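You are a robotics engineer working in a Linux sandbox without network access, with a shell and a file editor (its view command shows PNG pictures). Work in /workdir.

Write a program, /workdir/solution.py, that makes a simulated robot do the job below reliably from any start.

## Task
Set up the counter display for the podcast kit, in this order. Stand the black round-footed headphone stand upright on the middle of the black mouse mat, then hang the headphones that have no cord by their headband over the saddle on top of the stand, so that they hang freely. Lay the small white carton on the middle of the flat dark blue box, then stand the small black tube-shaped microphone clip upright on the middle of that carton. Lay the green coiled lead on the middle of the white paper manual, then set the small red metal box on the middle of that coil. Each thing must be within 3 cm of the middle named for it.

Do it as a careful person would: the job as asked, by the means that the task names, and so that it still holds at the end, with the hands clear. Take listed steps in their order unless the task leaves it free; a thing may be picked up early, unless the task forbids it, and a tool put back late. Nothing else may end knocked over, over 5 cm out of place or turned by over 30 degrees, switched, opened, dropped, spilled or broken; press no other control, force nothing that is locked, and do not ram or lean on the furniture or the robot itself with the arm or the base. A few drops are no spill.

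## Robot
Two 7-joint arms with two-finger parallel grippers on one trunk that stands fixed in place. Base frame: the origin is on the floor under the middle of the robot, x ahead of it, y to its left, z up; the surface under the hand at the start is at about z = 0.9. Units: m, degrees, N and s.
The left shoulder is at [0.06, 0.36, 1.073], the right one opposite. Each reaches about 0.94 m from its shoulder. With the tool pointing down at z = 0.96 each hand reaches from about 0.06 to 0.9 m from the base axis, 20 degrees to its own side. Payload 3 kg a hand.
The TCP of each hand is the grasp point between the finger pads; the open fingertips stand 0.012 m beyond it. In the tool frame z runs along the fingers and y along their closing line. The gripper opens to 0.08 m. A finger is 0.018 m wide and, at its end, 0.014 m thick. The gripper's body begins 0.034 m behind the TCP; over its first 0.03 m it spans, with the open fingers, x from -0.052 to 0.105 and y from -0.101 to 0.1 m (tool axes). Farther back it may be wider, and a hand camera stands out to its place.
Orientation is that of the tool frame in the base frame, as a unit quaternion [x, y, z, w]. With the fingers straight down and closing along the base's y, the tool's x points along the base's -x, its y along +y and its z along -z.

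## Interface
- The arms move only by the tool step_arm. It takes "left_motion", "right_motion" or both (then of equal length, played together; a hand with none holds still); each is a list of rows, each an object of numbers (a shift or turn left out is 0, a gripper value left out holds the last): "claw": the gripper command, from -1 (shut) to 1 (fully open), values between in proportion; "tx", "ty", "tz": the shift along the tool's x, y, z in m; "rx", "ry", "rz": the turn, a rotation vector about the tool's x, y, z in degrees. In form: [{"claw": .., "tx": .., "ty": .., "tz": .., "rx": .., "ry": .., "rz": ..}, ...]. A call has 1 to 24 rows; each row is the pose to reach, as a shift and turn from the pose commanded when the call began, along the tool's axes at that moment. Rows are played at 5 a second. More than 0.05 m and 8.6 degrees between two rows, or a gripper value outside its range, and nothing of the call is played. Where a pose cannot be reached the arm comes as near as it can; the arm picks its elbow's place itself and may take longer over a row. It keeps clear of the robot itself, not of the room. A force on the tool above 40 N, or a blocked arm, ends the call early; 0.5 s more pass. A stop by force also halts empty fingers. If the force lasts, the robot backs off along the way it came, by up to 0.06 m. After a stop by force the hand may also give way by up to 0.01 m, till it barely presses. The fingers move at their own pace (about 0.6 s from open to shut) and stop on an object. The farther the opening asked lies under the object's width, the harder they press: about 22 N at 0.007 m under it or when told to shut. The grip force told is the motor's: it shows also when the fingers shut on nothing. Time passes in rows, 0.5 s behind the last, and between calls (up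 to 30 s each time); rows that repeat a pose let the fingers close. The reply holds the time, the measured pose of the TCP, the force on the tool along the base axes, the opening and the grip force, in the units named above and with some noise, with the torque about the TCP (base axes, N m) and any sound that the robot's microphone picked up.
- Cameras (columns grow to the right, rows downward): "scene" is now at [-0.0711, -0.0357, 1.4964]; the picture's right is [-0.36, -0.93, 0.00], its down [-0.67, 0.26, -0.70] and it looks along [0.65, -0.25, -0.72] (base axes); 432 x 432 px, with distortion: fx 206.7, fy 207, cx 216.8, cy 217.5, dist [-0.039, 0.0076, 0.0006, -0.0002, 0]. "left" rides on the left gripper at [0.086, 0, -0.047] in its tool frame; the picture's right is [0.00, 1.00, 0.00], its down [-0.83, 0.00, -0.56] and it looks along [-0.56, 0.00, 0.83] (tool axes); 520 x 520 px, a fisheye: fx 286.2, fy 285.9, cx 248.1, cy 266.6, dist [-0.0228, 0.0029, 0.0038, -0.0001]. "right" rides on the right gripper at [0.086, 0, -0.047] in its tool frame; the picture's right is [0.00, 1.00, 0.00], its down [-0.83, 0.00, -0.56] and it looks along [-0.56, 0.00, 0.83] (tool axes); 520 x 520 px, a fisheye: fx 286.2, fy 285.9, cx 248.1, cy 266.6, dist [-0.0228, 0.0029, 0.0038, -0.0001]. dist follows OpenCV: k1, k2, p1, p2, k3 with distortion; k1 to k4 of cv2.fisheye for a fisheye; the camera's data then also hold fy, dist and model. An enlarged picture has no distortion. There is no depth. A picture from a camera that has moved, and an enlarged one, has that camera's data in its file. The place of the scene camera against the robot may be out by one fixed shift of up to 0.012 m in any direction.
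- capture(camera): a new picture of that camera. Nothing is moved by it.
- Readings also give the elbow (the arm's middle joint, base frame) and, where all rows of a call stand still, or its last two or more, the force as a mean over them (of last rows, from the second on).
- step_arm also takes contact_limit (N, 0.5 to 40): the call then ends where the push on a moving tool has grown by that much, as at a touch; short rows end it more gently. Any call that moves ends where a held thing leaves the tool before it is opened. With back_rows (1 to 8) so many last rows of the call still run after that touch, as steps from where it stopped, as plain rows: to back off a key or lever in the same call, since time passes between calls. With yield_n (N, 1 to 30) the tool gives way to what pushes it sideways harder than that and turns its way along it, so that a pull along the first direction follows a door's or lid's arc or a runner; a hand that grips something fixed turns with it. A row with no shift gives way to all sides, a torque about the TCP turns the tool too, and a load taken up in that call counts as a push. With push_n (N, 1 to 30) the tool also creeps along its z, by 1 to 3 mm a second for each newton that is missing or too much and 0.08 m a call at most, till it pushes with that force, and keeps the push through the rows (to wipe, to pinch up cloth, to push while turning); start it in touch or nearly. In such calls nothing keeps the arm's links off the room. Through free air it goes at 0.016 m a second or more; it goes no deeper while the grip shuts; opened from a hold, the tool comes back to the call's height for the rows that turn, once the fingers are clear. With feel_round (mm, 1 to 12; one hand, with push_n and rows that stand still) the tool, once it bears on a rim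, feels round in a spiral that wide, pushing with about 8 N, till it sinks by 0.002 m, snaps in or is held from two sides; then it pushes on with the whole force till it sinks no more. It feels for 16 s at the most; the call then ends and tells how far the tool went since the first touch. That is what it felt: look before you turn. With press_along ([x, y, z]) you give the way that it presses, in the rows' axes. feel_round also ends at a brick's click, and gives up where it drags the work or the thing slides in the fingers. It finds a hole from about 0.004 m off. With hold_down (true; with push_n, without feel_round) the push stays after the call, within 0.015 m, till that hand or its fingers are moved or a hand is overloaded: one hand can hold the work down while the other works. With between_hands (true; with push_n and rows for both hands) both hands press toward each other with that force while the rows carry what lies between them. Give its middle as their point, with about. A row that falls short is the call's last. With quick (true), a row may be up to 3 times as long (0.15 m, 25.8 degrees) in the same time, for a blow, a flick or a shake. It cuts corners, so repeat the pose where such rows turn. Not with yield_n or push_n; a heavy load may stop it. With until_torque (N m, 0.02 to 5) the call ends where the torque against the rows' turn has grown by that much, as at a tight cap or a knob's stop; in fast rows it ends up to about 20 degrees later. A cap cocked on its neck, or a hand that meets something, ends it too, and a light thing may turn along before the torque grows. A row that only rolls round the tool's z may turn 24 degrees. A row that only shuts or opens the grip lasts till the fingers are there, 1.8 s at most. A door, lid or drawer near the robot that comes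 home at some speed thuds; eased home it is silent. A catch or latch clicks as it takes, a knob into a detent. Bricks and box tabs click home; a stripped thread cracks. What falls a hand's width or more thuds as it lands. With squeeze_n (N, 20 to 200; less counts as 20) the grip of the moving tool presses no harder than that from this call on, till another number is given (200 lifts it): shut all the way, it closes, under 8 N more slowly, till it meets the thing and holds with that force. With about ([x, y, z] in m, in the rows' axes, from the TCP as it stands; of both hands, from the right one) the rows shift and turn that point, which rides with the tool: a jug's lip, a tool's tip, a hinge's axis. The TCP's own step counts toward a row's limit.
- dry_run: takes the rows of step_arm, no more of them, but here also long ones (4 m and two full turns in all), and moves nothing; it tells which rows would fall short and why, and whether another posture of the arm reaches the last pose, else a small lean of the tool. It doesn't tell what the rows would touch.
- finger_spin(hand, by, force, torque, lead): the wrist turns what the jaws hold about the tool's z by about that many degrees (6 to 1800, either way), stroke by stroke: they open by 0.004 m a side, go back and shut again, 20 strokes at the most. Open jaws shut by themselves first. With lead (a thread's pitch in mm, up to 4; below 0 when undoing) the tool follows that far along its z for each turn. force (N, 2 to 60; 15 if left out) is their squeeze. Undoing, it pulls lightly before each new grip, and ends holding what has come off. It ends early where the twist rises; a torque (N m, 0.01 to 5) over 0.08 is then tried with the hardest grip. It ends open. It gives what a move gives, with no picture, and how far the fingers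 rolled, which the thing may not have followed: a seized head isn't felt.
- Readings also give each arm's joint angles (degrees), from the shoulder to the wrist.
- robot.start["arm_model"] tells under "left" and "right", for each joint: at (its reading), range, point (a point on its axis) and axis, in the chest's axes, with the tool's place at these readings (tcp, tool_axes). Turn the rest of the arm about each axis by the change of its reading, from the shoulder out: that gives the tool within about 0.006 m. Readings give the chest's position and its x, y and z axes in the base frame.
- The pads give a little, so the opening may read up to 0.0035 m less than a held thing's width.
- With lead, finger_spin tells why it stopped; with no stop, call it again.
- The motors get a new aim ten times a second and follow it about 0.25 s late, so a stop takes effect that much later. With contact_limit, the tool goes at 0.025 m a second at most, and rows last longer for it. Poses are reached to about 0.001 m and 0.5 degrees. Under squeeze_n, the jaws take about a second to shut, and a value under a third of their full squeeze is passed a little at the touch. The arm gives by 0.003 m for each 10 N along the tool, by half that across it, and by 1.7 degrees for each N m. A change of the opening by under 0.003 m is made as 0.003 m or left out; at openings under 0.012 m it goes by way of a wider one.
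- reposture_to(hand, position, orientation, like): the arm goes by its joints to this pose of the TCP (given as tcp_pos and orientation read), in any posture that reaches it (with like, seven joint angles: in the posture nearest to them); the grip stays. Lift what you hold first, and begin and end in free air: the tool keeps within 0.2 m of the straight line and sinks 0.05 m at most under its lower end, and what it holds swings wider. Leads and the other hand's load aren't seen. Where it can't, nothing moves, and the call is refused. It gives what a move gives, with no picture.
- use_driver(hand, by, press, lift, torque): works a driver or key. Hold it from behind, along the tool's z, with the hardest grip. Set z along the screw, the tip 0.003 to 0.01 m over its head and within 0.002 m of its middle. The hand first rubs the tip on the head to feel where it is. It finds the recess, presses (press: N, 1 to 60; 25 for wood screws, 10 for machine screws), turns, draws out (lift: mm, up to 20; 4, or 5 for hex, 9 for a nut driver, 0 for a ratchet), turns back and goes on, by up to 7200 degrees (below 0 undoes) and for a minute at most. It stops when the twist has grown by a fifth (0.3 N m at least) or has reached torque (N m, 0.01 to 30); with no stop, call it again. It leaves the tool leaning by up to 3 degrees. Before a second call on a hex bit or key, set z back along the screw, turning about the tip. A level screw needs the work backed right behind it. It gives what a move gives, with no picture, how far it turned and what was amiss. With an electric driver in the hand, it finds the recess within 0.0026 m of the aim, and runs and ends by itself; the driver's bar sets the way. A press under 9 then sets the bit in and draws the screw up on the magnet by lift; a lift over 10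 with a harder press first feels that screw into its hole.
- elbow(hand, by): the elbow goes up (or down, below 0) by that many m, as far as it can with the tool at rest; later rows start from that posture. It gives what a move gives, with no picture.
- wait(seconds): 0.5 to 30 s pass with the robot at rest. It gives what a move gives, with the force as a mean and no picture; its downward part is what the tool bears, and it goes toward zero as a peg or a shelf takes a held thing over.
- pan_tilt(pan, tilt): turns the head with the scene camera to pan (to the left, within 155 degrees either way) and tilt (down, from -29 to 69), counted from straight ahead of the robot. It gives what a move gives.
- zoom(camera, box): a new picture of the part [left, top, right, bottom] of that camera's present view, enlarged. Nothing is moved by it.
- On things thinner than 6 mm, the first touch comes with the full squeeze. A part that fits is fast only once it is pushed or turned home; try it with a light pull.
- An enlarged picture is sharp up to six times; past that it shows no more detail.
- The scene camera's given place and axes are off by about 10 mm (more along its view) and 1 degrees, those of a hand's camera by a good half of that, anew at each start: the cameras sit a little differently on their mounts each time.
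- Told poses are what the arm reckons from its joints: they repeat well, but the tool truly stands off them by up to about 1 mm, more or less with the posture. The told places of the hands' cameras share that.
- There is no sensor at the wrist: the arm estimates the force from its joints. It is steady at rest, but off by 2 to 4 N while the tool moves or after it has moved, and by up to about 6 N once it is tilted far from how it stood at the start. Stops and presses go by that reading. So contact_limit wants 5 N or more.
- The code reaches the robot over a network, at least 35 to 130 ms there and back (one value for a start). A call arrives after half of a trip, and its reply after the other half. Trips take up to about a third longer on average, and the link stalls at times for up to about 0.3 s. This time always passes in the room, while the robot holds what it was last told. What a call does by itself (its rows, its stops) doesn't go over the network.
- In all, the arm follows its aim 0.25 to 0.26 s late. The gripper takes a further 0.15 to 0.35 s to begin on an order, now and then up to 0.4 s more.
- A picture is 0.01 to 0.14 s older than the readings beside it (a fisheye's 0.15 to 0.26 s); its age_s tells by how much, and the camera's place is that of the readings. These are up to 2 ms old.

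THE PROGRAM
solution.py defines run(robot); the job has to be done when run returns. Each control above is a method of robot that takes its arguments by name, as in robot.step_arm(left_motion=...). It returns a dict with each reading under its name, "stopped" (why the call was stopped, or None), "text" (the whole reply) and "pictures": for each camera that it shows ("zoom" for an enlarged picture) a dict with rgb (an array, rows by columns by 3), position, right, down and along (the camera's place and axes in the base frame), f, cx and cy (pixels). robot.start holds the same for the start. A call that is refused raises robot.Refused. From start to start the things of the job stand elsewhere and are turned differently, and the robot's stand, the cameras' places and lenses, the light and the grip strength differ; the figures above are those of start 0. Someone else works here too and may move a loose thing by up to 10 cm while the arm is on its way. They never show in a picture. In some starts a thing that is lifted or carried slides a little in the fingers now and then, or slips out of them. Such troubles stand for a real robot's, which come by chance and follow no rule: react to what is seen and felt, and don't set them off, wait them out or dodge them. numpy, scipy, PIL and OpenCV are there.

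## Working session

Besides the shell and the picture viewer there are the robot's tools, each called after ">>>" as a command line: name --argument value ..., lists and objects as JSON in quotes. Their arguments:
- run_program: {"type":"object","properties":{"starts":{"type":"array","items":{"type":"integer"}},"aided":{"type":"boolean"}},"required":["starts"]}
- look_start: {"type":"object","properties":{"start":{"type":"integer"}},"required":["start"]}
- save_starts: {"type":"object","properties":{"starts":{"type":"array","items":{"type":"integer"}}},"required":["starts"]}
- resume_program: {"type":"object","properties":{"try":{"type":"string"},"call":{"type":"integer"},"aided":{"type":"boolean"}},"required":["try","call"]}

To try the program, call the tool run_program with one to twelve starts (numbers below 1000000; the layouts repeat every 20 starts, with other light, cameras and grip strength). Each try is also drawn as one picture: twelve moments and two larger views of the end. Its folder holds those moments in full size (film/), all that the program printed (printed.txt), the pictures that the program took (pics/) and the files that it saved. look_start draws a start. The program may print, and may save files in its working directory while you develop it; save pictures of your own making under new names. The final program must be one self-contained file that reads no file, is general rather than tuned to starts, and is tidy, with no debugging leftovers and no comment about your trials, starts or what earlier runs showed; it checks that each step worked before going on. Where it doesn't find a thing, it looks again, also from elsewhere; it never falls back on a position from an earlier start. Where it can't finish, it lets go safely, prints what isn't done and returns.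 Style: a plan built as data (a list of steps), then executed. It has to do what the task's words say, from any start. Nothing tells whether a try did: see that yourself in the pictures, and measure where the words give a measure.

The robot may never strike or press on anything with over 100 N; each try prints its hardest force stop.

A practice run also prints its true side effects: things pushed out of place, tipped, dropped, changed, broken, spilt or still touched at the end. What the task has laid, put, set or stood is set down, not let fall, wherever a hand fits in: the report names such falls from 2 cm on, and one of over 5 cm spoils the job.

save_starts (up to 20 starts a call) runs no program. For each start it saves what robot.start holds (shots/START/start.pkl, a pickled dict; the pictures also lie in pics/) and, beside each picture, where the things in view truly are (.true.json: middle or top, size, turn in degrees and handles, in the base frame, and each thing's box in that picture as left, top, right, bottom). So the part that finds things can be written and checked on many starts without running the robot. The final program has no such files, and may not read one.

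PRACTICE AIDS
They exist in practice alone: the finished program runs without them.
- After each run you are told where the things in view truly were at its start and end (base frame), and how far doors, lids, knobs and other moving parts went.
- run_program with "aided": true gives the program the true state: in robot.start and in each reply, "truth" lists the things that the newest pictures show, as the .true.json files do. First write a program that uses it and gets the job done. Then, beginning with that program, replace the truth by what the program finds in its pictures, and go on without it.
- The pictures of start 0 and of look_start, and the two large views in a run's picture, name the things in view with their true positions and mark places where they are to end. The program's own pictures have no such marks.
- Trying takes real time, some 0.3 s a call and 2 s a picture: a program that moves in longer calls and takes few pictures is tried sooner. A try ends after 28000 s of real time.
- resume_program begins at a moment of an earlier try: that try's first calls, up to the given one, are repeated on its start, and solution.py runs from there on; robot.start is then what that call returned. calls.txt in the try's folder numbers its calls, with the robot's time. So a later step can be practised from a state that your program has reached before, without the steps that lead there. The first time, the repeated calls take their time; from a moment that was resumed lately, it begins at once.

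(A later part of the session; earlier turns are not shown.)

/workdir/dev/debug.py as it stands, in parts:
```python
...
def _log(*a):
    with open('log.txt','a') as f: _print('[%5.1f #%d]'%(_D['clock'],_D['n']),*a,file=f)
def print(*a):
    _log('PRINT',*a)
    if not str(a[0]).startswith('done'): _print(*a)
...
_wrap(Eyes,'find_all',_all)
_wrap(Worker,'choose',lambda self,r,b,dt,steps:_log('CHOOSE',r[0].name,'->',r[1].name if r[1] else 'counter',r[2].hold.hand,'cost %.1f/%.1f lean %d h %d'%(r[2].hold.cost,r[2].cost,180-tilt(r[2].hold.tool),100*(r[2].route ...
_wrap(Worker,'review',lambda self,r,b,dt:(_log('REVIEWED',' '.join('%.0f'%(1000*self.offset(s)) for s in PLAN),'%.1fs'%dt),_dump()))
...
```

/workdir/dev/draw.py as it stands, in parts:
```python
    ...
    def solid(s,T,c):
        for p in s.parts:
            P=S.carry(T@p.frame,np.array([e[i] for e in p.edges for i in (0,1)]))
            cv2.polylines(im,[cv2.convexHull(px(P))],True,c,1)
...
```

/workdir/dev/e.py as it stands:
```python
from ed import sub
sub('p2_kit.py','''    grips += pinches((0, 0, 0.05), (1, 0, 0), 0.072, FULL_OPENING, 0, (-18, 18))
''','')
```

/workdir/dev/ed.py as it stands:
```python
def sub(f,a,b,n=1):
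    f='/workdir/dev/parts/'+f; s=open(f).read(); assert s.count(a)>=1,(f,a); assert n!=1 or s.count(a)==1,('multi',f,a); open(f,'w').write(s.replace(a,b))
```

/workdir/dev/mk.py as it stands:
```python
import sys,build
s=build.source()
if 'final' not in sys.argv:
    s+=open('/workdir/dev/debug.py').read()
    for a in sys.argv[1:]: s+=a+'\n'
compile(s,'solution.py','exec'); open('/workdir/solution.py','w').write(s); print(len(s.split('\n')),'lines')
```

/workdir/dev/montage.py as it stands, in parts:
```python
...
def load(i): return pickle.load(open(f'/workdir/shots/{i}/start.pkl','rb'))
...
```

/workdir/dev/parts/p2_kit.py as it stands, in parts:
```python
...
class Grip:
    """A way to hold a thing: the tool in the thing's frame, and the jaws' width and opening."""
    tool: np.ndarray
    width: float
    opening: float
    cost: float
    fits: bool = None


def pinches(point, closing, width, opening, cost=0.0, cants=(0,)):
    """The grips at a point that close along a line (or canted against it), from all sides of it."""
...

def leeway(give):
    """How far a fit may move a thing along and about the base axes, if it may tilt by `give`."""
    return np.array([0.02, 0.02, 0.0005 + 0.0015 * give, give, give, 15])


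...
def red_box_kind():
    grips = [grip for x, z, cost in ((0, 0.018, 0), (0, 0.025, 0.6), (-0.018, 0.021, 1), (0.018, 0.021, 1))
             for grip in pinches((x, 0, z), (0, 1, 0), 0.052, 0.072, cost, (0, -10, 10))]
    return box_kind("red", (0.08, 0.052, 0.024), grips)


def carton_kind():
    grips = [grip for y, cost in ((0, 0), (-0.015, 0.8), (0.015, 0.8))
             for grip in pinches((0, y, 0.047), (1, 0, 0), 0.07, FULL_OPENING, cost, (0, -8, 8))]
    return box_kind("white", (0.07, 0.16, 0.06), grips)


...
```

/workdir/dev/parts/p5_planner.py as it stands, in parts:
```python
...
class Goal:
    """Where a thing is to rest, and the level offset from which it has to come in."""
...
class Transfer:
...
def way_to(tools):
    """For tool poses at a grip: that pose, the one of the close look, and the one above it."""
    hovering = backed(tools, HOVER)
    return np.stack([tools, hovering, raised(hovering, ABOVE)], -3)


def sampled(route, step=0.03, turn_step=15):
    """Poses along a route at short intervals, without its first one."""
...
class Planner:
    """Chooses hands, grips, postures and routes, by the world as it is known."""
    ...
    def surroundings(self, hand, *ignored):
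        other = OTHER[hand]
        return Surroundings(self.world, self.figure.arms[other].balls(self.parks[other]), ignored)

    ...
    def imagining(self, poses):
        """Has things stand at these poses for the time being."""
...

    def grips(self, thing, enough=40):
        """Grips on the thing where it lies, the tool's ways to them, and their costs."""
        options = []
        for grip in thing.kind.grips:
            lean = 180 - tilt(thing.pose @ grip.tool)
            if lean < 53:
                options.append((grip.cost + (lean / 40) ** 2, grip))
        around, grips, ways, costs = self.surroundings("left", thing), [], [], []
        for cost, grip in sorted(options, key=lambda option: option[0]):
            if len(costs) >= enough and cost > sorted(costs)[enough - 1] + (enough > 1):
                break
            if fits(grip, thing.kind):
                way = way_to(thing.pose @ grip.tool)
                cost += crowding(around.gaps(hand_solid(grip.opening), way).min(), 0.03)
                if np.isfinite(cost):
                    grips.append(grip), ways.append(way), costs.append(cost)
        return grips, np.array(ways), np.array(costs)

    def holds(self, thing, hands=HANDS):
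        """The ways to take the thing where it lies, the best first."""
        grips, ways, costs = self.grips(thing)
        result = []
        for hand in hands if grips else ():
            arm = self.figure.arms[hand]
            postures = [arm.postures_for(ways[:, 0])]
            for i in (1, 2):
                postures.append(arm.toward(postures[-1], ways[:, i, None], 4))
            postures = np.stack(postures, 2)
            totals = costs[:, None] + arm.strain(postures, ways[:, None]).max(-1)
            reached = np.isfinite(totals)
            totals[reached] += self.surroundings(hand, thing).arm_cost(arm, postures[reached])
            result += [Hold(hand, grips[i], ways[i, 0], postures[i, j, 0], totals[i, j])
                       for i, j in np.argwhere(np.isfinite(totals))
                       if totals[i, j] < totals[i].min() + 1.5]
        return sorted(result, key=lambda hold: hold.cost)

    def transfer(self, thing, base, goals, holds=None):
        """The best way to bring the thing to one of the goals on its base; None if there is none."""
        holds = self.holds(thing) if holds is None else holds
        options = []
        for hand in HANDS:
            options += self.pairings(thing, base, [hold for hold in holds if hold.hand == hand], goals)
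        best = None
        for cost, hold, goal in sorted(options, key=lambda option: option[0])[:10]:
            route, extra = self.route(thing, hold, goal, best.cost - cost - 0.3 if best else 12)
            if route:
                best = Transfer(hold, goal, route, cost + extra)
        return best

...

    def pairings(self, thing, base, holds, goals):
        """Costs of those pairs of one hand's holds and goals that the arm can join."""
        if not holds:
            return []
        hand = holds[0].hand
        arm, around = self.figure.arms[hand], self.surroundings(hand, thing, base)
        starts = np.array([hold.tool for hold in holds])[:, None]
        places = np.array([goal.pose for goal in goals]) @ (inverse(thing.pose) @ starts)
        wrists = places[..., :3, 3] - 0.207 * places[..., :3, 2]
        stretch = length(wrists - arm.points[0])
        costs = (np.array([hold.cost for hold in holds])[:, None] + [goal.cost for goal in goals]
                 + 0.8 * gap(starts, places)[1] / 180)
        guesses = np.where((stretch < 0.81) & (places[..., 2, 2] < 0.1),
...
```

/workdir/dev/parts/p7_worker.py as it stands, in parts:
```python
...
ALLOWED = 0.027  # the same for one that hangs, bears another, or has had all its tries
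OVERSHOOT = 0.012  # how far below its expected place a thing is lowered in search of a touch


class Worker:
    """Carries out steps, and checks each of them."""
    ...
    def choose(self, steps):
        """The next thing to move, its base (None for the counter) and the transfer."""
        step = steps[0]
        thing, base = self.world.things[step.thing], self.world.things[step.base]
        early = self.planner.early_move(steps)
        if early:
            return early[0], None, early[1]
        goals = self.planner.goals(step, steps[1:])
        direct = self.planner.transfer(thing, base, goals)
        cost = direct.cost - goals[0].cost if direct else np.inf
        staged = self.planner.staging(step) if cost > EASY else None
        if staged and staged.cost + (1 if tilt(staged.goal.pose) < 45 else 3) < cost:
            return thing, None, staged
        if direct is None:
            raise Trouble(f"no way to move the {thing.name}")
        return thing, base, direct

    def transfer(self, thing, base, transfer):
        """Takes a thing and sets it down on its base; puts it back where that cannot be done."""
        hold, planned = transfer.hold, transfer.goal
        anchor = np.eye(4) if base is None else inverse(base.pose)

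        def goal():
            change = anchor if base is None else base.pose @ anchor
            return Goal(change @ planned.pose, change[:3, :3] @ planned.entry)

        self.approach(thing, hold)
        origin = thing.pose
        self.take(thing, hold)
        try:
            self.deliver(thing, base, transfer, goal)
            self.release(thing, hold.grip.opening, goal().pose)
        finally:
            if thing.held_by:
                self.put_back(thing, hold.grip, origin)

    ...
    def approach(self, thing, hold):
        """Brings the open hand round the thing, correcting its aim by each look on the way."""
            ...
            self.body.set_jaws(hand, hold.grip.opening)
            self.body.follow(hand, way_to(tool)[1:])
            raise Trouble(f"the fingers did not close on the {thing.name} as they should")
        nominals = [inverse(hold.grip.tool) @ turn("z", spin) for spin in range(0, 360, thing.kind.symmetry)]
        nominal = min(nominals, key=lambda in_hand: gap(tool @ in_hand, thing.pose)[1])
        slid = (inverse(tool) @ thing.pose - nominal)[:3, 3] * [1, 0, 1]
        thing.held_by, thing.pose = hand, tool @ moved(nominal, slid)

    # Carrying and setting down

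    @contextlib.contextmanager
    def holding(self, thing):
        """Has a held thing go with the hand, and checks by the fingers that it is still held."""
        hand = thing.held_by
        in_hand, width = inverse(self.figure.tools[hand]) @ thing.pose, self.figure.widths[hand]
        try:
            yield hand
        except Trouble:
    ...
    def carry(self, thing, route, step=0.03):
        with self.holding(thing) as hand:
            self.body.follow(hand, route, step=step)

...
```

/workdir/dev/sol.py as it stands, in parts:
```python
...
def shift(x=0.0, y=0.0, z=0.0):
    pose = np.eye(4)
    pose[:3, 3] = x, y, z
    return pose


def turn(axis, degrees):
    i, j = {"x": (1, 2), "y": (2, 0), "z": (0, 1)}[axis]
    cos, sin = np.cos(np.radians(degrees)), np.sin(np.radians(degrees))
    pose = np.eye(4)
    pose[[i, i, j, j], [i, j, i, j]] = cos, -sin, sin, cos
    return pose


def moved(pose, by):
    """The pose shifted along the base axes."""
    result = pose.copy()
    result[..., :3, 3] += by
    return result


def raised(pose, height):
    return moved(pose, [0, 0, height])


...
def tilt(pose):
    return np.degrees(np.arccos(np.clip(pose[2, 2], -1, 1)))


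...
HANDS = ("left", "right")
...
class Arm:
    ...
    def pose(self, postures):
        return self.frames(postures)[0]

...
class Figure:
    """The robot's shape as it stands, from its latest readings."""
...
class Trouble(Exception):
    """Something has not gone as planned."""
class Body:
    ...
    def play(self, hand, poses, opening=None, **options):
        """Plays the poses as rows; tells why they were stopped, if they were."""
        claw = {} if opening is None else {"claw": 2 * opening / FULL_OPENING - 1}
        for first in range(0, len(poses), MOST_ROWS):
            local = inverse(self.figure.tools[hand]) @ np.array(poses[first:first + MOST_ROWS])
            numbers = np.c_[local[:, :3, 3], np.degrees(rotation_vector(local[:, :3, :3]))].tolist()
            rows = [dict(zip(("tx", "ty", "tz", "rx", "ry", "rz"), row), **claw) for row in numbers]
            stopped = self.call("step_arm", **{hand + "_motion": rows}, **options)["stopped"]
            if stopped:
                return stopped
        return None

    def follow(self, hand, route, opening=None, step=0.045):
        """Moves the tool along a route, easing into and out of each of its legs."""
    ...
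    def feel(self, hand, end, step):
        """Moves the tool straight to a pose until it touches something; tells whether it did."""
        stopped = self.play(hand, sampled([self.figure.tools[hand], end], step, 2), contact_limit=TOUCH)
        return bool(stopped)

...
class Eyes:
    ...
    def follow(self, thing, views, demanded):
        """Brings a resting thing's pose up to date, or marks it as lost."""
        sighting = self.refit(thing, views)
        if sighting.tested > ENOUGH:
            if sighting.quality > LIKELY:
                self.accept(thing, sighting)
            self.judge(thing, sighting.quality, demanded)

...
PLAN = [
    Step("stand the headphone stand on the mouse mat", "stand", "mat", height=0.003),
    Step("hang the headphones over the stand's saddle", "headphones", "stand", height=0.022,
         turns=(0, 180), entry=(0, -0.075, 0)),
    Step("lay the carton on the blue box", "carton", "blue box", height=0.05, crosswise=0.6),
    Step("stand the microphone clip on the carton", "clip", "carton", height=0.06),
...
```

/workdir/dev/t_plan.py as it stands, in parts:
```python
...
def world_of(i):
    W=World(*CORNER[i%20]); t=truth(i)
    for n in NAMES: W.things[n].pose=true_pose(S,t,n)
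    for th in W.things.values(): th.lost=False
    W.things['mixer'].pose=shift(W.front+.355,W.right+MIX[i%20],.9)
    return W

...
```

View /workdir/view/a.png

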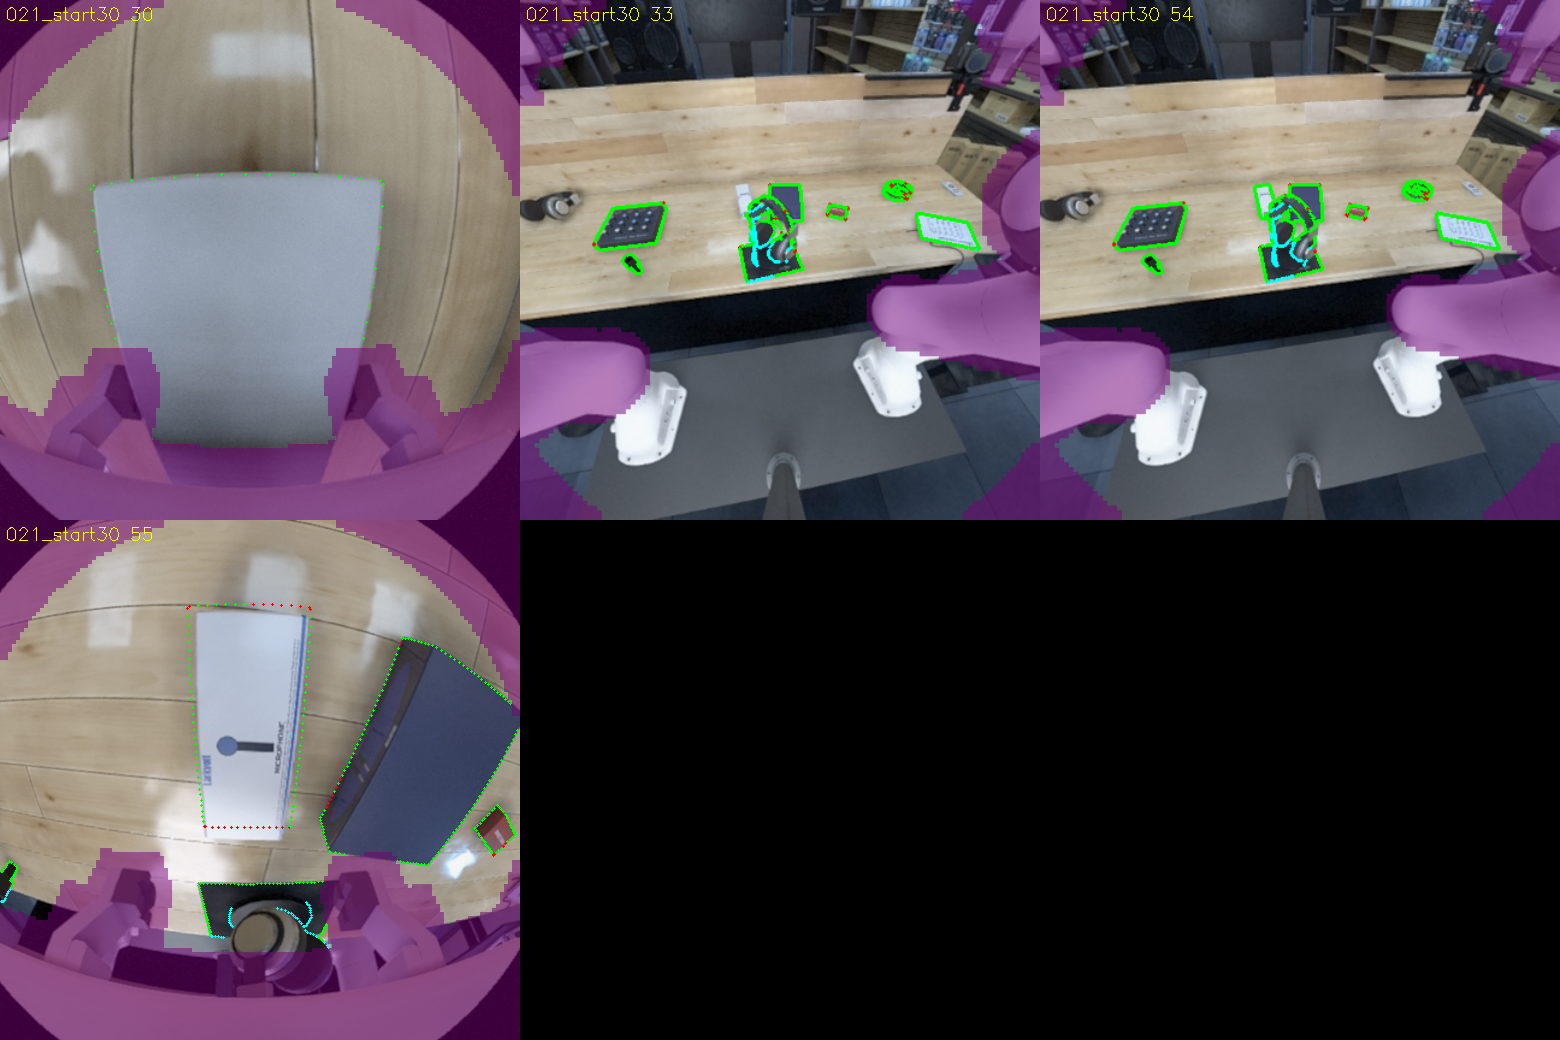

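```bash
cd /workdir/dev; python - <<'E'
from ed import sub
sub('p2_kit.py','''    """A way to hold a thing: the tool in the thing's frame, and the jaws' width and opening."""''',
'''    """A way to hold a thing: the tool in the thing's frame, and the jaws' width and opening.
    Jaws that stay shut do not pinch the thing, but press on it."""''')
sub('p2_kit.py','''def leeway(give):''','''def presses(height):
    """The grips by which shut jaws come down on the middle of a flat top."""
    return [grip for yaw in range(0, 180, 45)
            for grip in pinches((0, 0, height + 0.018), turn("z", yaw)[:3, 0], 0, 0)]


def leeway(give):''')
sub('p2_kit.py','''(0.08, 0.052, 0.024), grips)''','''(0.08, 0.052, 0.024), grips + presses(0.024))''')
sub('p2_kit.py','''(0.07, 0.16, 0.06), grips)''','''(0.07, 0.16, 0.06), grips + presses(0.06))''')
sub('p5_planner.py','''    def grips(self, thing, enough=40):''','''    def grips(self, thing, enough=40, pressing=False):''')
sub('p5_planner.py','''            if lean < 53:''','''            if lean < 53 and pressing == (grip.opening == 0):''')
sub('p5_planner.py','''    def holds(self, thing, hands=HANDS):
        """The ways to take the thing where it lies, the best first."""
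        grips, ways, costs = self.grips(thing)
        result = []
        for hand in hands if grips else ():''','''    def holds(self, thing, pressing=False):
        """The ways to take the thing where it lies, or to press on it, the best first."""
        grips, ways, costs = self.grips(thing, pressing=pressing)
        result = []
        for hand in HANDS if grips else ():''')
sub('p5_planner.py','''        holds = self.holds(thing) if holds is None else holds
        options = []
        for hand in HANDS:
            options += self.pairings(thing, base, [hold for hold in holds if hold.hand == hand], goals)
        best = None
        for cost, hold, goal in sorted(options, key=lambda option: option[0])[:10]:
''','''        holds = self.holds(thing) if holds is None else holds
        best = None
        for cost, hold, goal in self.pairings(thing, base, holds, goals)[:10]:
''')
sub('p5_planner.py','''    def pairings(self, thing, base, holds, goals):
        """Costs of those pairs of one hand's holds and goals that the arm can join."""
        if not holds:
            return []
''','''    def slide(self, thing):
        """The best way to drag a thing, by its top, to where it can be taken; None if there is none."""
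        around, holds, goals = self.surroundings("left", thing), self.holds(thing, pressing=True), []
        for distance, yaw in itertools.product((0.03, 0.06, 0.09), range(0, 360, 30)) if holds else ():
            path = sampled([thing.pose] * 2 + [turn("z", yaw) @ shift(distance) @ turn("z", -yaw) @ thing.pose],
                           0.01)
            gaps = around.gaps(thing.kind.solid, raised(path, 0.001))
            if gaps.min() > min(gaps[0] - 0.001, 0.005) and path[-1, 0, 3] > self.world.front + 0.1:
                with self.imagining({thing: path[-1]}):
                    goals += [Goal(path[-1], cost=hold.cost + 15 * distance) for hold in self.holds(thing)[:1]]
        return next((Transfer(hold, goal, [], cost)
                     for cost, hold, goal in self.pairings(thing, None, holds, goals)), None)

    def pairings(self, thing, base, holds, goals):
        """Pairs of holds and goals that an arm can join, each with its cost first, the best first."""
        by_hand = [[hold for hold in holds if hold.hand == hand] for hand in HANDS]
        return sorted((option for holds in by_hand if holds and goals
                       for option in self.arm_pairings(thing, base, holds, goals)),
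                      key=lambda option: option[0])

    def arm_pairings(self, thing, base, holds, goals):
''')
sub('p7_worker.py','''        if direct is None:
            raise Trouble(f"no way to move the {thing.name}")
        return thing, base, direct
''','''        if direct:
            return thing, base, direct
        slide = self.planner.slide(thing)
        if slide is None:
            raise Trouble(f"no way to move the {thing.name}")
        return thing, None, slide
''')
sub('p7_worker.py','''        self.approach(thing, hold)
        origin = thing.pose
''','''        self.approach(thing, hold)
        if hold.grip.opening == 0:
            self.drag(thing, hold.hand, (planned.pose - thing.pose)[:3, 3] * [1, 1, 0])
            return
        origin = thing.pose
''')
sub('p7_worker.py','''    # Carrying and setting down
''','''    def drag(self, thing, hand, way):
        """Slides a thing along the counter, with the shut fingers pressing on its top."""
        tools = self.figure.tools
        if self.body.feel(hand, raised(tools[hand], -0.015), 0.002):
            self.body.play(hand, sampled([tools[hand]] * 4 + [moved(tools[hand], way)], 0.006), push_n=PRESS)
            thing.pose, thing.lost = moved(thing.pose, way), True
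        self.body.follow(hand, way_to(raised(tools[hand], 0.006)), step=0.03)

    # Carrying and setting down
''')
sub('p7_worker.py','''in search of a touch
''','''in search of a touch
PRESS = 10  # N, on a thing that is dragged
''')
E
sed -i "s/100\*(r\[2\].route\[-4\]\[2,3\]-r\[2\].hold.tool\[2,3\])+.5)/100*(r[2].route[-4][2,3]-r[2].hold.tool[2,3])+.5 if r[2].route else -1)/" debug.py
cat >> debug.py <<'E'
_DRAG=[]
_choose=Worker.choose
def _choose2(self,steps):
    if steps[0].thing in _DRAG:
        _DRAG.remove(steps[0].thing); t=self.world.things[steps[0].thing]
        s=self.planner.slide(t)
        if s:
            _log('PRACTICE DRAG',t.name,s.hold.hand,np.round((s.goal.pose-t.pose)[:3,3],3),'lean %d'%(180-tilt(s.hold.tool)))
            return t,None,s
    return _choose(self,steps)
Worker.choose=_choose2
E
cat > t_move2.py <<'E'
# offline: thing moved by 5-10 cm just before its step; no holds -> slide?
from t_plan import *
rng=np.random.default_rng(int(sys.argv[1])); N=12
for i in map(int,sys.argv[2:]):
    W=world_of(i); P=Planner(W,Figure(load(i)))
    for k,st in enumerate(PLAN):
        th=W.things[st.thing]; p0=th.pose; shown=0
        for _ in range(N if st.thing in('carton','red box') else 0):
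            for _ in range(100):
                a=rng.uniform(0,2*np.pi); th.pose=moved(p0,rng.uniform(.05,.1)*np.array([np.cos(a),np.sin(a),0]))@turn('z',rng.normal(0,5))
                if carry(th.pose,th.kind.solid.corners)[:,0].min()>W.front and P.surroundings('left',th).gaps(th.kind.solid,raised(th.pose,.001)[None])[0]>0.005: break
            if shown<3 and not P.holds(th):
                t0=time.time(); s=P.slide(th); shown+=1
                print(i,th.name,'w%.3f'%(W.back-th.pose[0,3]),'NONE' if s is None else '%s %.1f/%.1f lean %d way %s'%(s.hold.hand,s.hold.cost,s.cost,180-tilt(s.hold.tool),np.round((s.goal.pose-th.pose)[:2,3],3)),'%.1fs'%(time.time()-t0),flush=True)
        th.pose=p0; th.pose=P.goals(st,PLAN[k+1:])[0].pose
E
(python t_move2.py 1 1 2 3 6 8 > /tmp/m1.txt 2>&1 &  python t_move2.py 2 12 14 15 18 19 > /tmp/m2.txt 2>&1; wait); cat /tmp/m1.txt /tmp/m2.txt
```

```text
1 carton w0.095 left 0.1/0.6 lean 14 way [-0.03  0.  ] 4.1s
1 carton w0.071 left 0.1/1.0 lean 14 way [-0.06  0.  ] 3.0s
1 carton w0.073 left 0.1/1.0 lean 14 way [-0.06  0.  ] 2.9s
2 red box w0.118 right 1.8/5.7 lean 0 way [-0.03  -0.052] 5.6s
3 carton w0.084 left 0.6/2.1 lean 30 way [-0.078  0.045] 2.3s
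3 carton w0.100 left 0.6/1.9 lean 30 way [-0.078  0.045] 2.8s
8 red box w0.300 right 0.2/1.6 lean 0 way [ 0.   -0.09] 6.6s
8 red box w0.303 right 0.3/1.8 lean 0 way [ 0.   -0.09] 8.1s
14 carton w0.093 left 0.6/1.6 lean 14 way [-0.052  0.03 ] 2.7s
14 carton w0.073 left 0.6/2.0 lean 30 way [-0.078  0.045] 2.3s
14 carton w0.096 left 0.1/1.0 lean 14 way [-0.03  0.  ] 3.1s
15 red box w0.056 right 1.0/2.5 lean 30 way [-0.078 -0.045] 5.8s
15 red box w0.092 right 0.2/1.0 lean 14 way [-0.03  0.  ] 8.7s
15 red box w0.063 right 0.4/1.9 lean 14 way [-0.078 -0.045] 8.4s
18 carton w0.077 right 0.7/2.2 lean 30 way [-0.06  0.  ] 2.3s
18 carton w0.094 left 0.6/2.0 lean 30 way [-0.09  0.  ] 2.6s
18 carton w0.094 right 0.1/1.6 lean 14 way [-0.03   0.052] 2.0s
18 red box w0.258 right 0.0/1.2 lean 0 way [ 0.   -0.06] 7.1s
19 red box w0.187 right 0.1/1.4 lean 0 way [ 0.   -0.09] 6.9s
```

```bash
cd /workdir/dev; python - <<'E'
from ed import sub
sub('p5_planner.py','''            path = sampled([thing.pose] * 2 + [turn("z", yaw) @ shift(distance) @ turn("z", -yaw) @ thing.pose],
                           0.01)
''','''            path = sampled([thing.pose] * 2 + [moved(thing.pose, distance * turn("z", yaw)[:3, 0])], 0.01)
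''')
E
python mk.py "_DRAG=['carton','red box']" "_ONLY=['carton','red box']"
```

```text
2218 lines
```

>>> run_program --starts '[32,43]' --aided true

```text
start 32: the program ran to its end; ended at 137 s after 73 calls; force stops 0; side effects: none; picture: runs/023_start32/film.png
truly, at the start (base frame, m): headphone stand middle [0.421, 0.19, 1.011], turned 138.0 degrees; mouse mat middle [0.473, -0.021, 0.901], turned -97.0 degrees; spare headphones middle [0.397, -0.299, 1.004], turned 92.0 degrees; headphone stand saddle top [0.421, 0.19, 1.121], turned 138.0 degrees; microphone carton middle [0.733, 0.074, 0.93], turned 0.0 degrees; adapter box middle [0.786, -0.164, 0.925], turned -38.0 degrees; microphone clip middle [0.461, 0.576, 0.935], turned 25.0 degrees; coiled lead middle [0.744, -0.658, 0.915], turned 123.0 degrees; manual middle [0.494, -0.621, 0.907], turned 21.0 degrees; direct box middle [0.708, -0.421, 0.912], turned -135.0 degrees
truly, at the end (base frame, m): headphone stand middle [0.421, 0.19, 1.011], turned 138.0 degrees; mouse mat middle [0.473, -0.021, 0.901], turned -97.0 degrees; spare headphones middle [0.397, -0.299, 1.004], turned 92.0 degrees; headphone stand saddle top [0.421, 0.19, 1.121], turned 138.0 degrees; microphone carton middle [0.79, -0.157, 0.98], turned -38.0 degrees; adapter box middle [0.786, -0.164, 0.925], turned -38.0 degrees; microphone clip middle [0.461, 0.576, 0.935], turned 25.0 degrees; coiled lead middle [0.744, -0.658, 0.915], turned 123.0 degrees; manual middle [0.494, -0.621, 0.907], turned 21.0 degrees; direct box middle [0.74, -0.66, 0.942], turned -83.0 degrees; rear case latch middle [0.171, -0.726, 1.174], turned to -0.0 degrees (shut 0.0, open 80.0)
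truly, parts that move: rear case latch turns from 0 (shut) to 80 (open) degrees: -0 at the start, -0 to -0 on the way, -0 at the end; channel four input slides from 0 (shut) to 0 (open) mm: -0 at the start, -0 to -0 on the way, -0 at the end; channel four treble knob turns from 0 (shut) to 270 (open) degrees: 135 at the start, 135 to 135 on the way, 135 at the end; channel four bass knob turns from 0 (shut) to 270 (open) degrees: 70 at the start, 70 to 70 on the way, 70 at the end; channel four level knob turns from 0 (shut) to 270 (open) degrees: 110 at the start, 110 to 110 on the way, 110 at the end; channel three input slides from 0 (shut) to 0 (open) mm: -0 at the start, -0 to -0 on the way, -0 at the end; channel three treble knob turns from 0 (shut) to 270 (open) degrees: 70 at the start, 70 to 70 on the way, 70 at the end

start 43: the program ran to its end; ended at 140 s after 73 calls; force stops 0; side effects: none; picture: runs/023_start43/film.png
truly, at the start (base frame, m): headphone stand middle [0.569, 0.198, 1.011], turned -178.0 degrees; mouse mat middle [0.416, 0.004, 0.901], turned 44.0 degrees; spare headphones middle [0.416, -0.251, 1.004], turned 7.0 degrees; headphone stand saddle top [0.569, 0.198, 1.121], turned -178.0 degrees; microphone carton middle [0.817, 0.113, 0.93], turned 0.0 degrees; adapter box middle [0.75, -0.125, 0.925], turned 109.0 degrees; microphone clip middle [0.467, 0.35, 0.935], turned 45.0 degrees; coiled lead middle [0.72, -0.514, 0.915], turned 36.0 degrees; manual middle [0.391, -0.501, 0.907], turned 91.0 degrees; direct box middle [0.664, -0.286, 0.912], turned -18.0 degrees
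truly, at the end (base frame, m): headphone stand middle [0.569, 0.198, 1.011], turned -178.0 degrees; mouse mat middle [0.416, 0.004, 0.901], turned 44.0 degrees; spare headphones middle [0.416, -0.251, 1.004], turned 7.0 degrees; headphone stand saddle top [0.569, 0.198, 1.121], turned -178.0 degrees; microphone carton middle [0.754, -0.134, 0.98], turned 49.0 degrees; adapter box middle [0.75, -0.125, 0.925], turned 109.0 degrees; microphone clip middle [0.467, 0.35, 0.935], turned 45.0 degrees; coiled lead middle [0.72, -0.514, 0.915], turned 36.0 degrees; manual middle [0.391, -0.501, 0.907], turned 91.0 degrees; direct box middle [0.717, -0.513, 0.943], turned 12.0 degrees; rear case latch middle [0.221, -0.726, 1.174], turned to -0.0 degrees (shut 0.0, open 80.0); boom forearm middle [0.199, 0.695, 1.275], turned to -0.0 degrees (shut -40.0, open 60.0)
truly, parts that move: case lid turns from 0 (shut) to 88 (open) degrees: 0 at the start, 0 to 0 on the way, 0 at the end; rear case latch turns from 0 (shut) to 80 (open) degrees: -0 at the start, -0 to -0 on the way, -0 at the end; front case latch turns from 0 (shut) to 80 (open) degrees: -0 at the start, -0 to -0 on the way, -0 at the end; boom forearm turns from -40 (shut) to 60 (open) degrees: -0 at the start, -0 to -0 on the way, -0 at the end; channel four input slides from 0 (shut) to 0 (open) mm: -0 at the start, -0 to -0 on the way, -0 at the end; channel four treble knob turns from 0 (shut) to 270 (open) degrees: 135 at the start, 135 to 135 on the way, 135 at the end; channel four bass knob turns from 0 (shut) to 270 (open) degrees: 70 at the start, 70 to 70 on the way, 70 at the end; channel four level knob turns from 0 (shut) to 270 (open) degrees: 110 at the start, 110 to 110 on the way, 110 at the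 end
lay the carton on the blue box: carton not where it was
```

```bash
cd /workdir/dev; ./lg 023_start32 9 22 | cut -c1-150;  ./lg 023_start32 41 54 | cut -c1-150; ./lg 023_start43 9 24 | cut -c1-150 | grep -v "^#[0-9]*  "; ./lg 023_start43 36 54 | grep -E "DRAG|LOCATE|CHOOSE"
```

```text
{scene 4} #9 corner 0.2700000000000002 -0.9760000000000171 23.4s {'left': [2.2, 0.7, -0.7, -0.2, 0.1, -0.1], 'right': [2.0, -4.2, -7.8, 0.2, 0.2, 0.3]
#9 blue box q 0.99 n 1239 at [ 0.789 -0.164 0.924] y141 t0 ERR 3 0 -1 a0 (tilt 0)
#9 red box q 0.95 n 399 at [ 0.71 -0.422 0.911] y44 t0 ERR 2 -1 -1 a0 (tilt 0)
#9 coil q 0.95 n 1916 at [ 0.744 -0.658 0.913] y121 t0 ERR 0 0 -2 a-1 (tilt 0)
#9 manual q 0.96 n 873 at [ 0.494 -0.621 0.907] y21 t1 ERR 0 0 0 a0 (tilt 1)
#9 carton q 0.99 n 810 at [0.735 0.075 0.931] y0 t0 ERR 2 1 1 a0 (tilt 0)
#9 mixer q 0.97 n 1097 at [0.624 0.497 0.925] y89 t0
#9 headphones q 0.93 n 1274 at [ 0.397 -0.298 1.004] y91 t0 ERR 0 1 0 a0 (tilt 0)
#9 mat q 0.99 n 1016 at [ 0.474 -0.019 0.901] y82 t0 ERR 1 2 0 a0 (tilt 0)
#9 stand q 0.99 n 937 at [0.422 0.191 1.011] y138 t0 ERR 1 1 0 a0 (tilt 0)
#9 clip q 0.97 n 290 at [0.465 0.58 0.935] y0 t0 ERR 4 4 0 a0 (tilt 0)
#9 PRACTICE DRAG carton left [-0.026 0.015 0. ] lean 0
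#10 repo l dq 2 [0.735 0.074 1.104] w 0.0799 g 0.1 F [0.5, -0.2, 1.6] 
{left 5} #11 follow carton q 0.67 n 116 moved 2 mm 0 at [0.733 0.075 0.931] y0 t0 ERR 0 1 1 a0 (tilt 0)
#12 step l rows 4 [0.732 0.075 1.035] w 0.0 g 28.5 F [-0.1, 0.3, 1.8] 
{left 6} #13 follow carton q 0.92 n 108 moved 1 mm 0 at [0.732 0.074 0.931] y0 t0 ERR -1 0 1 a0 (tilt 0)
#14 step l rows 2 [0.733 0.074 1.022] w 0.0 g 28.6 F [-0.2, 0.0, 0.0] 
#15 step l rows 9 guard [0.733 0.074 0.979] w 0.0 g 28.6 F [1.0, -0.1, 0.6] 
{left 7} #16 follow carton q 0.95 n 93 moved 0 mm 0 at [0.732 0.074 0.931] y0 t0 ERR -1 0 1 a0 (tilt 0)
#17 step l rows 8 guard [0.733 0.074 0.972] w 0.0 g 28.6 F [0.6, 0.3, 1.1] STOP7 touch
#18 step l rows 8 [0.711 0.088 0.972] w 0.0 g 28.4 F [3.3, -2.0, 9.0] 
#19 step l rows 9 [0.709 0.09 1.097] w 0.0 g 28.9 F [0.1, -0.8, -1.8] 
#20 repo l dq 0 [0.38 0.32 1.42] w 0.0 g 28.8 F [0.7, -0.4, -0.2] 
{left 8} {right 9} 
{scene 17} #41 follow blue box q 0.95 n 315 moved 9 mm 1 at [ 0.788 -0.165 0.926] y141 t0 ERR 2 -1 1 a-1 (tilt 0)
#41 REVIEWED 9 inf
#41 PRACTICE DRAG red box right [0.03 0. 0. ] lean 0
#42 repo r dq 1 [ 0.708 -0.421 1.067] w 0.0797 g 0.1 F [0.5, 1.0, 0.8] 
{right 18} #43 follow red box q 0.93 n 62 moved 2 mm 1 at [ 0.71 -0.423 0.912] y45 t0 ERR 2 -2 0 a0 (tilt 0)
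#44 step r rows 4 [ 0.71 -0.423 0.997] w 0.0 g 28.6 F [0.3, 1.1, 1.9] 
{right 19} #45 follow red box q 0.93 n 62 moved 1 mm 0 at [ 0.709 -0.424 0.912] y45 t0 ERR 1 -3 0 a0 (tilt 0)
#46 step r rows 2 [ 0.709 -0.423 0.985] w 0.0 g 28.9 F [1.3, 0.7, 1.5] 
#47 step r rows 9 guard [ 0.709 -0.425 0.942] w 0.0 g 28.1 F [0.8, 1.1, 1.8] 
{right 20} #48 follow red box q 0.84 n 45 moved 1 mm 0 at [ 0.71 -0.423 0.912] y45 t0 ERR 2 -2 0 a0 (tilt 0)
#49 step r rows 8 guard [ 0.709 -0.425 0.936] w 0.0 g 29.1 F [0.4, 0.5, 1.3] STOP7 touch
#50 step r rows 8 [ 0.738 -0.423 0.936] w 0.0 g 28.2 F [-3.9, -0.2, 10.0] 
#51 step r rows 9 [ 0.738 -0.422 1.062] w 0.0 g 29.0 F [-0.5, 0.2, -0.2] 
#52 repo r dq 1 [ 0.38 -0.5 1.42] w 0.0 g 28.4 F [0.9, 1.3, 1.0] 
{left 21} {right 22} 
{scene 4} #9 corner 0.3140000000000002 -0.9730000000000172 24.4s {'left': [-0.9, 4.2, 5.2, -0.6, -0.3, 0.1], 'right': [1.3, -0.0, -1.0, 0.0, 0.1, 0.7]
#9 blue box q 0.98 n 1248 at [ 0.749 -0.122 0.924] y109 t0 ERR -1 3 -1 a0 (tilt 0)
#9 red box q 0.92 n 446 at [ 0.664 -0.282 0.911] y161 t0 ERR 0 4 -1 a0 (tilt 0)
#9 coil q 0.96 n 2016 at [ 0.721 -0.511 0.914] y36 t0 ERR 1 3 -1 a0 (tilt 0)
#9 manual q 0.88 n 685 at [ 0.393 -0.5 0.909] y91 t1 ERR 2 1 2 a1 (tilt 2)
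#9 carton q 0.99 n 785 at [0.815 0.116 0.93 ] y0 t0 ERR -2 3 0 a0 (tilt 0)
#9 mixer q 0.95 n 1038 at [0.667 0.523 0.925] y0 t0
#9 headphones q 0.98 n 1433 at [ 0.417 -0.25 1.004] y6 t0 ERR 1 1 0 a0 (tilt 0)
#9 mat q 0.98 n 862 at [0.415 0.005 0.901] y44 t0 ERR -1 1 0 a0 (tilt 0)
#9 stand q 0.99 n 1101 at [0.567 0.198 1.011] y-177 t0 ERR -2 0 0 a0 (tilt 0)
#9 clip q 0.98 n 304 at [0.465 0.351 0.935] y-16 t0 ERR -2 1 0 a0 (tilt 0)
#9 PRACTICE DRAG carton left [0. 0.03 0. ] lean 14
#10 repo l dq 2 [0.805 0.125 1.101] w 0.0801 g 0.1 F [0.2, -1.9, -0.5] 
{left 5} #11 follow carton q 0.91 n 116 moved 2 mm 0 at [0.816 0.114 0.93 ] y0 t0 ERR -1 1 0 a0 (tilt 0)
#12 step l rows 4 [0.806 0.124 1.032] w 0.0 g 27.7 F [0.8, -0.1, 0.0] 
{left 6} #13 follow carton q 0.96 n 116 moved 1 mm 0 at [0.816 0.115 0.93 ] y0 t0 ERR -1 2 0 a0 (tilt 0)
#14 step l rows 2 [0.808 0.123 1.019] w 0.0 g 27.3 F [0.1, -0.6, 1.3] 
#15 step l rows 9 guard [0.816 0.115 0.979] w 0.0 g 27.8 F [0.1, -1.3, 0.6] 
{left 7} #16 follow carton LOST q 0.08 n 92 moved 0 mm 0 at [0.816 0.115 0.93 ] y0 t0 ERR 59 27 0 a4 (tilt 0)
#17 step l rows 6 [0.806 0.125 1.102] w 0.0 g 28.2 F [-0.6, -0.6, 0.8] 
#17 PRINT lay the carton on the blue box: carton not where it was
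#18 repo l dq 1 [0.38 0.32 1.42] w 0.0 g 27.5 F [0.3, 0.4, -0.3] 
{left 8} {right 9} {scene 10} #21 seek carton 0.25 q 0.94 n 285 at [0.755 0.092 0.931] y-3 t0 ERR -2 4 1 a1 (tilt 0)
#21 LOCATE carton q 0.94 v 3 at [0.76 0.092 0.93 ] y0 t0 ERR 3 4 0 a5 (tilt 0)
#21 follow carton q 0.94 n 285 moved 4 mm 4 at [0.755 0.092 0.931] y-3 t0 ERR -2 4 1 a1 (tilt 0)
#21 REVIEWED inf inf
#21 CHOOSE carton -> blue box left cost 1.2/7.8 lean 14 h 5
#22 repo l dq 1 [0.757 0.12 1.07 ] w 0.0 g 28.0 F [0.4, -0.3, -0.5] 
{left 11} #23 follow carton q 0.88 n 116 moved 2 mm 0 at [0.757 0.09 0.931] y-3 t0 ERR 0 2 1 a1 (tilt 0)
#24 step l rows 4 [0.759 0.12 1.001] w 0.0796 g 0.0 F [2.9, -1.2, -0.1] 
#39 PRACTICE DRAG red box right [ 0.045 -0.078 0. ] lean 0
#53 LOCATE red box q 0.89 v 3 at [ 0.71 -0.357 0.911] y162 t0 ERR 1 4 -1 a0 (tilt 0)
#53 LOCATE red box q 0.89 v 3 at [ 0.71 -0.357 0.911] y162 t0 ERR 1 4 -1 a0 (tilt 0)
```

```bash
cd /workdir/dev; ./lg 023_start32 23 24 | cut -c1-150;  ./lg 023_start32 55 56 | cut -c1-150; ./lg 023_start43 44 53 | cut -c1-150
```

```text
{scene 10} #23 seek carton 0.25 q 0.98 n 312 at [0.712 0.088 0.932] y-179 t0 ERR 1 -1 2 a-2 (tilt 0)
#23 LOCATE carton q 0.98 v 3 at [0.712 0.088 0.931] y1 t0 ERR 1 -1 1 a-1 (tilt 0)
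#23 follow coil q 0.92 n 949 moved 4 mm 0 at [ 0.741 -0.657 0.916] y121 t0 ERR -3 1 1 a-2 (tilt 0)
#23 follow mixer q 0.96 n 430 moved 5 mm 1 at [0.622 0.493 0.927] y89 t0
#23 follow clip q 0.96 n 138 moved 5 mm 7 at [0.462 0.575 0.936] y7 t0 ERR 1 -1 1 a0 (tilt 0)
#23 REVIEWED inf inf
#23 CHOOSE carton -> blue box right cost 0.9/1.6 lean 14 h 3
#24 repo r dq 3 [0.712 0.059 1.071] w 0.0799 g 0.2 F [2.0, -0.3, 2.2] 
{scene 23} #55 seek red box 0.25 q 0.93 n 182 at [ 0.737 -0.42 0.912] y43 t0 ERR 0 -1 0 a-1 (tilt 0)
#55 LOCATE red box q 0.94 v 3 at [ 0.737 -0.42 0.912] y43 t0 ERR 0 -1 0 a-1 (tilt 0)
#55 REVIEWED 9 inf
#55 CHOOSE red box -> coil right cost 0.0/1.1 lean 0 h 3
#56 repo r dq 2 [ 0.736 -0.421 1.044] w 0.0 g 28.5 F [0.0, 0.5, 1.1] 
#44 step r rows 2 [ 0.664 -0.284 0.985] w 0.0 g 26.5 F [2.8, 1.0, -1.5] 
#45 step r rows 9 guard [ 0.664 -0.284 0.942] w 0.0 g 26.8 F [1.7, 1.7, -0.1] 
{right 20} #46 follow red box q 0.90 n 44 moved 1 mm 0 at [ 0.664 -0.284 0.913] y161 t0 ERR 0 2 1 a0 (tilt 0)
#47 step r rows 8 guard [ 0.664 -0.284 0.936] w 0.0 g 26.7 F [3.6, -0.3, -0.1] STOP7 touch
#48 step r rows 18 [ 0.709 -0.358 0.936] w 0.0 g 26.9 F [-1.3, 5.5, 10.5] 
#49 step r rows 9 [ 0.71 -0.36 1.06] w 0.0 g 26.6 F [3.9, 1.0, -2.0] 
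#50 repo r dq 2 [ 0.381 -0.5 1.419] w 0.0 g 26.5 F [2.9, 0.7, -0.9] 
{left 21} {right 22} {scene 23} #53 seek red box 0.25 q 0.89 n 135 at [ 0.71 -0.357 0.911] y161 t0 ERR 1 4 -1 a0 (tilt 0)
#53 LOCATE red box q 0.89 v 3 at [ 0.71 -0.357 0.911] y162 t0 ERR 1 4 -1 a0 (tilt 0)
#53 follow red box LOST q 0.89 n 135 moved 0 mm 0 at [ 0.71 -0.357 0.911] y162 t0 ERR 1 4 -1 a0 (tilt 0)
#53 seek red box 0.25 q 0.90 n 136 at [ 0.71 -0.356 0.911] y156 t0 ERR 1 5 -1 a-5 (tilt 0)
#53 LOCATE red box q 0.89 v 3 at [ 0.71 -0.357 0.911] y162 t0 ERR 1 4 -1 a0 (tilt 0)
```

```bash
cd /workdir/runs; grep -l "manual far" */log.txt; grep -h "manual far" */log.txt | grep LOST | head -3 | cut -c1-200; grep -c "" */printed.txt | wc -l; for r in */; do grep -H "not where it was" $r/printed.txt 2>/dev/null | cut -c1-110; done | sed 's#//printed.txt##' | awk -F: '{print $1,$3}' | tr '\n' ';'
```

```text
014_start2/log.txt
[183.2 #90]   follow manual far False LOST q 0.03 n 74 moved 0 mm 0 at [ 0.275 -0.738  0.907] y73 t2 ERR -82 -3 0 a-81 (tilt 2) 0.1s
52
014_start3  the carton is not where it was;014_start3  the carton is not where it was;014_start3  the carton is not where it was;014_start3  the carton is not where it was;014_start3  the carton is not where it was;014_start3  the carton is not where it was;014_start3  the carton is not where it was;014_start3  the carton is not where it was;014_start6  the carton is not where it was;020_start32  carton not where it was;020_start32  coil not where it was;022_start40  clip not where it was;022_start42  carton not where it was;022_start44  carton not where it was;022_start49  carton not where it was;023_start43  carton not where it was;
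```

```bash
cd /workdir/dev; ./lg 014_start2 78 96 | cut -c1-170 | grep -E "manual|coil|PRINT" | head -20; grep -h "LOST" ../runs/0[12]*/log.txt | grep -E "follow (mat|manual|blue box|stand|headphones|red box|coil|mixer)" | grep -E "q 0.[0-3]" | sed -E 's/ +/ /g' | cut -c1-120 | head -20
```

```text
#87 seek coil 0.13 q 0.00 n 0
#87 follow coil far False LOST q 0.00 n 271 moved 0 mm 0 at [ 0.68 -0.708 0.915] y-136 t0 ERR 0 -1 0 a1 (tilt 0)
#87 seek manual 0.13 q 0.90 n 43 at [ 0.275 -0.738 0.907] y73 t2 ERR -86 -10 0 a-85 (tilt 2)
#87 follow manual far True q 0.90 n 43 moved 86 mm 85 at [ 0.275 -0.738 0.907] y73 t2 ERR -86 -10 0 a-85 (tilt 2)
#88 PRINT hang the headphones over the stand's saddle: stopped (right hand): the force on the tool passed its limit at 40 N (the readings are from after the stop)
{right 32} #90 seek manual 0.13 q 0.77 n 114 at [ 0.358 -0.75 0.91 ] y161 t7 ERR 1 -15 3 a6 (tilt 2)
#90 follow manual far False LOST q 0.03 n 74 moved 0 mm 0 at [ 0.275 -0.738 0.907] y73 t2 ERR -82 -3 0 a-81 (tilt 2)
#90 PRINT hang the headphones over the stand's saddle: the headphones has moved
{right 33} #92 seek manual 0.13 q 0.96 n 122 at [ 0.358 -0.737 0.907] y155 t2 ERR 1 -2 0 a0 (tilt 2)
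#92 follow manual far True q 0.96 n 122 moved 83 mm 81 at [ 0.358 -0.737 0.907] y155 t2 ERR 1 -2 0 a0 (tilt 2)
[156.5 #78] follow blue box far False LOST q 0.27 n 47 moved 0 mm 0 at [ 0.78 -0.125 0.926] y49 t0 ERR 1 1 1 a-1 (tilt 0
[169.9 #87] follow coil far False LOST q 0.00 n 271 moved 0 mm 0 at [ 0.68 -0.708 0.915] y-136 t0 ERR 0 -1 0 a1 (tilt 0)
[183.2 #90] follow manual far False LOST q 0.03 n 74 moved 0 mm 0 at [ 0.275 -0.738 0.907] y73 t2 ERR -82 -3 0 a-81 (til
```

```bash
cd /workdir/runs; grep -H "left the tool" */log.txt | sed -E 's/ +/ /g; s#/log.txt:\[[ 0-9.]*#  #; s/step_arm//; s/w .*stopped in row/row/; s/\((left|right) hand.*//' | cut -c1-100; echo; grep -H "held .* moved [1-9]" 01[4-9]*/log.txt 02*/log.txt | sed -E 's/ +/ /g; s#/log.txt:\[[ 0-9.]*#  #; s/at \[.*\]//' | cut -c1-120
```

```text
014_start11  #117]  r rows 22 [ 0.733 -0.402 0.97 ] row 6 
014_start2  #34]  r rows 18 [ 0.391 -0.321 1.154] row 7 
014_start2  #99]  r rows 24 [ 0.369 -0.502 1.002] row 9 
014_start2  #100] PRINT hang the headphones over the stand's saddle: stopped in row 9 
014_start6  #18]  l rows 22 [0.444 0.118 1.148] row 4 
017_start16  #18]  l rows 24 [ 0.384 -0.03 1.148] row 17 
017_start16  #73]  r rows 17 [ 0.625 -0.076 1.002] row 4 
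017_start17  #56]  r rows 14 [ 0.474 -0.25 1.153] row 5 
017_start17  #151]  r rows 21 [ 0.593 -0.386 0.983] row 12 
018_start12  #18]  r rows 16 [ 7.440e-01 -1.000e-03 1.018e+00] row 7 
019_start25  #54]  r rows 24 [ 0.436 -0.409 1.017] row 5 
020_start13  #128]  l rows 24 [0.429 0.283 0.981] row 5 
020_start32  #53]  r rows 22 [ 0.491 -0.135 1.151] row 18 
020_start32  #116]  l rows 24 [0.817 0.064 1.049] row 6 
021_start35  #162]  r rows 8 [ 0.519 -0.409 0.961] row 5 
022_start40  #103]  r rows 21 [ 0.656 -0.718 0.973] row 6 
022_start43  #112]  r rows 21 [ 0.596 -0.34 0.985] row 8 
022_start43  #127]  r rows 18 [ 0.56 -0.37 0.978] row 6 
022_start45  #57]  r rows 18 [ 0.56 -0.159 1.015] row 6 
022_start45  #109]  r rows 21 [ 0.746 -0.648 0.973] row 4 
022_start49  #65]  r rows 24 [0.51 0.086 1.01 ] row 7 
022_start49  #135]  r rows 21 [ 0.604 -0.443 0.983] row 9 

014_start2  #136] held carton q 0.92 n 54 moved 10 mm 9  y52 t8 ERR -4 2 9 a1 (tilt 1)
014_start5  #84] held coil q 0.90 n 80 moved 6 mm 4  y-67 t1 ERR -1 2 3 a-6 (tilt 3)
017_start17  #134] held coil q 0.86 n 85 moved 3 mm 1  y-44 t2 ERR -2 0 0 a1 (tilt 2)
019_start19  #72] held headphones q 0.82 n 37 moved 7 mm 6  y172 t6 ERR -1 -5 -1 a0 (tilt 1)
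019_start25  #92] held headphones q 0.79 n 38 moved 6 mm 6  y172 t6 ERR -1 -6 -3 a1 (tilt 0)
020_start32  #247] held coil q 0.74 n 102 moved 9 mm 1  y111 t2 ERR 0 -4 -6 a0 (tilt 11)
021_start27  #149] held clip q 0.68 n 23 moved 3 mm 4  y16 t91 ERR 1 0 17 a0 (tilt 68)
022_start43  #40] held headphones q 0.84 n 51 moved 11 mm 3  y45 t2 ERR 0 1 3 a1 (tilt 0)
```

```bash
cd /workdir/dev; python mk.py
```

```text
2216 lines
```

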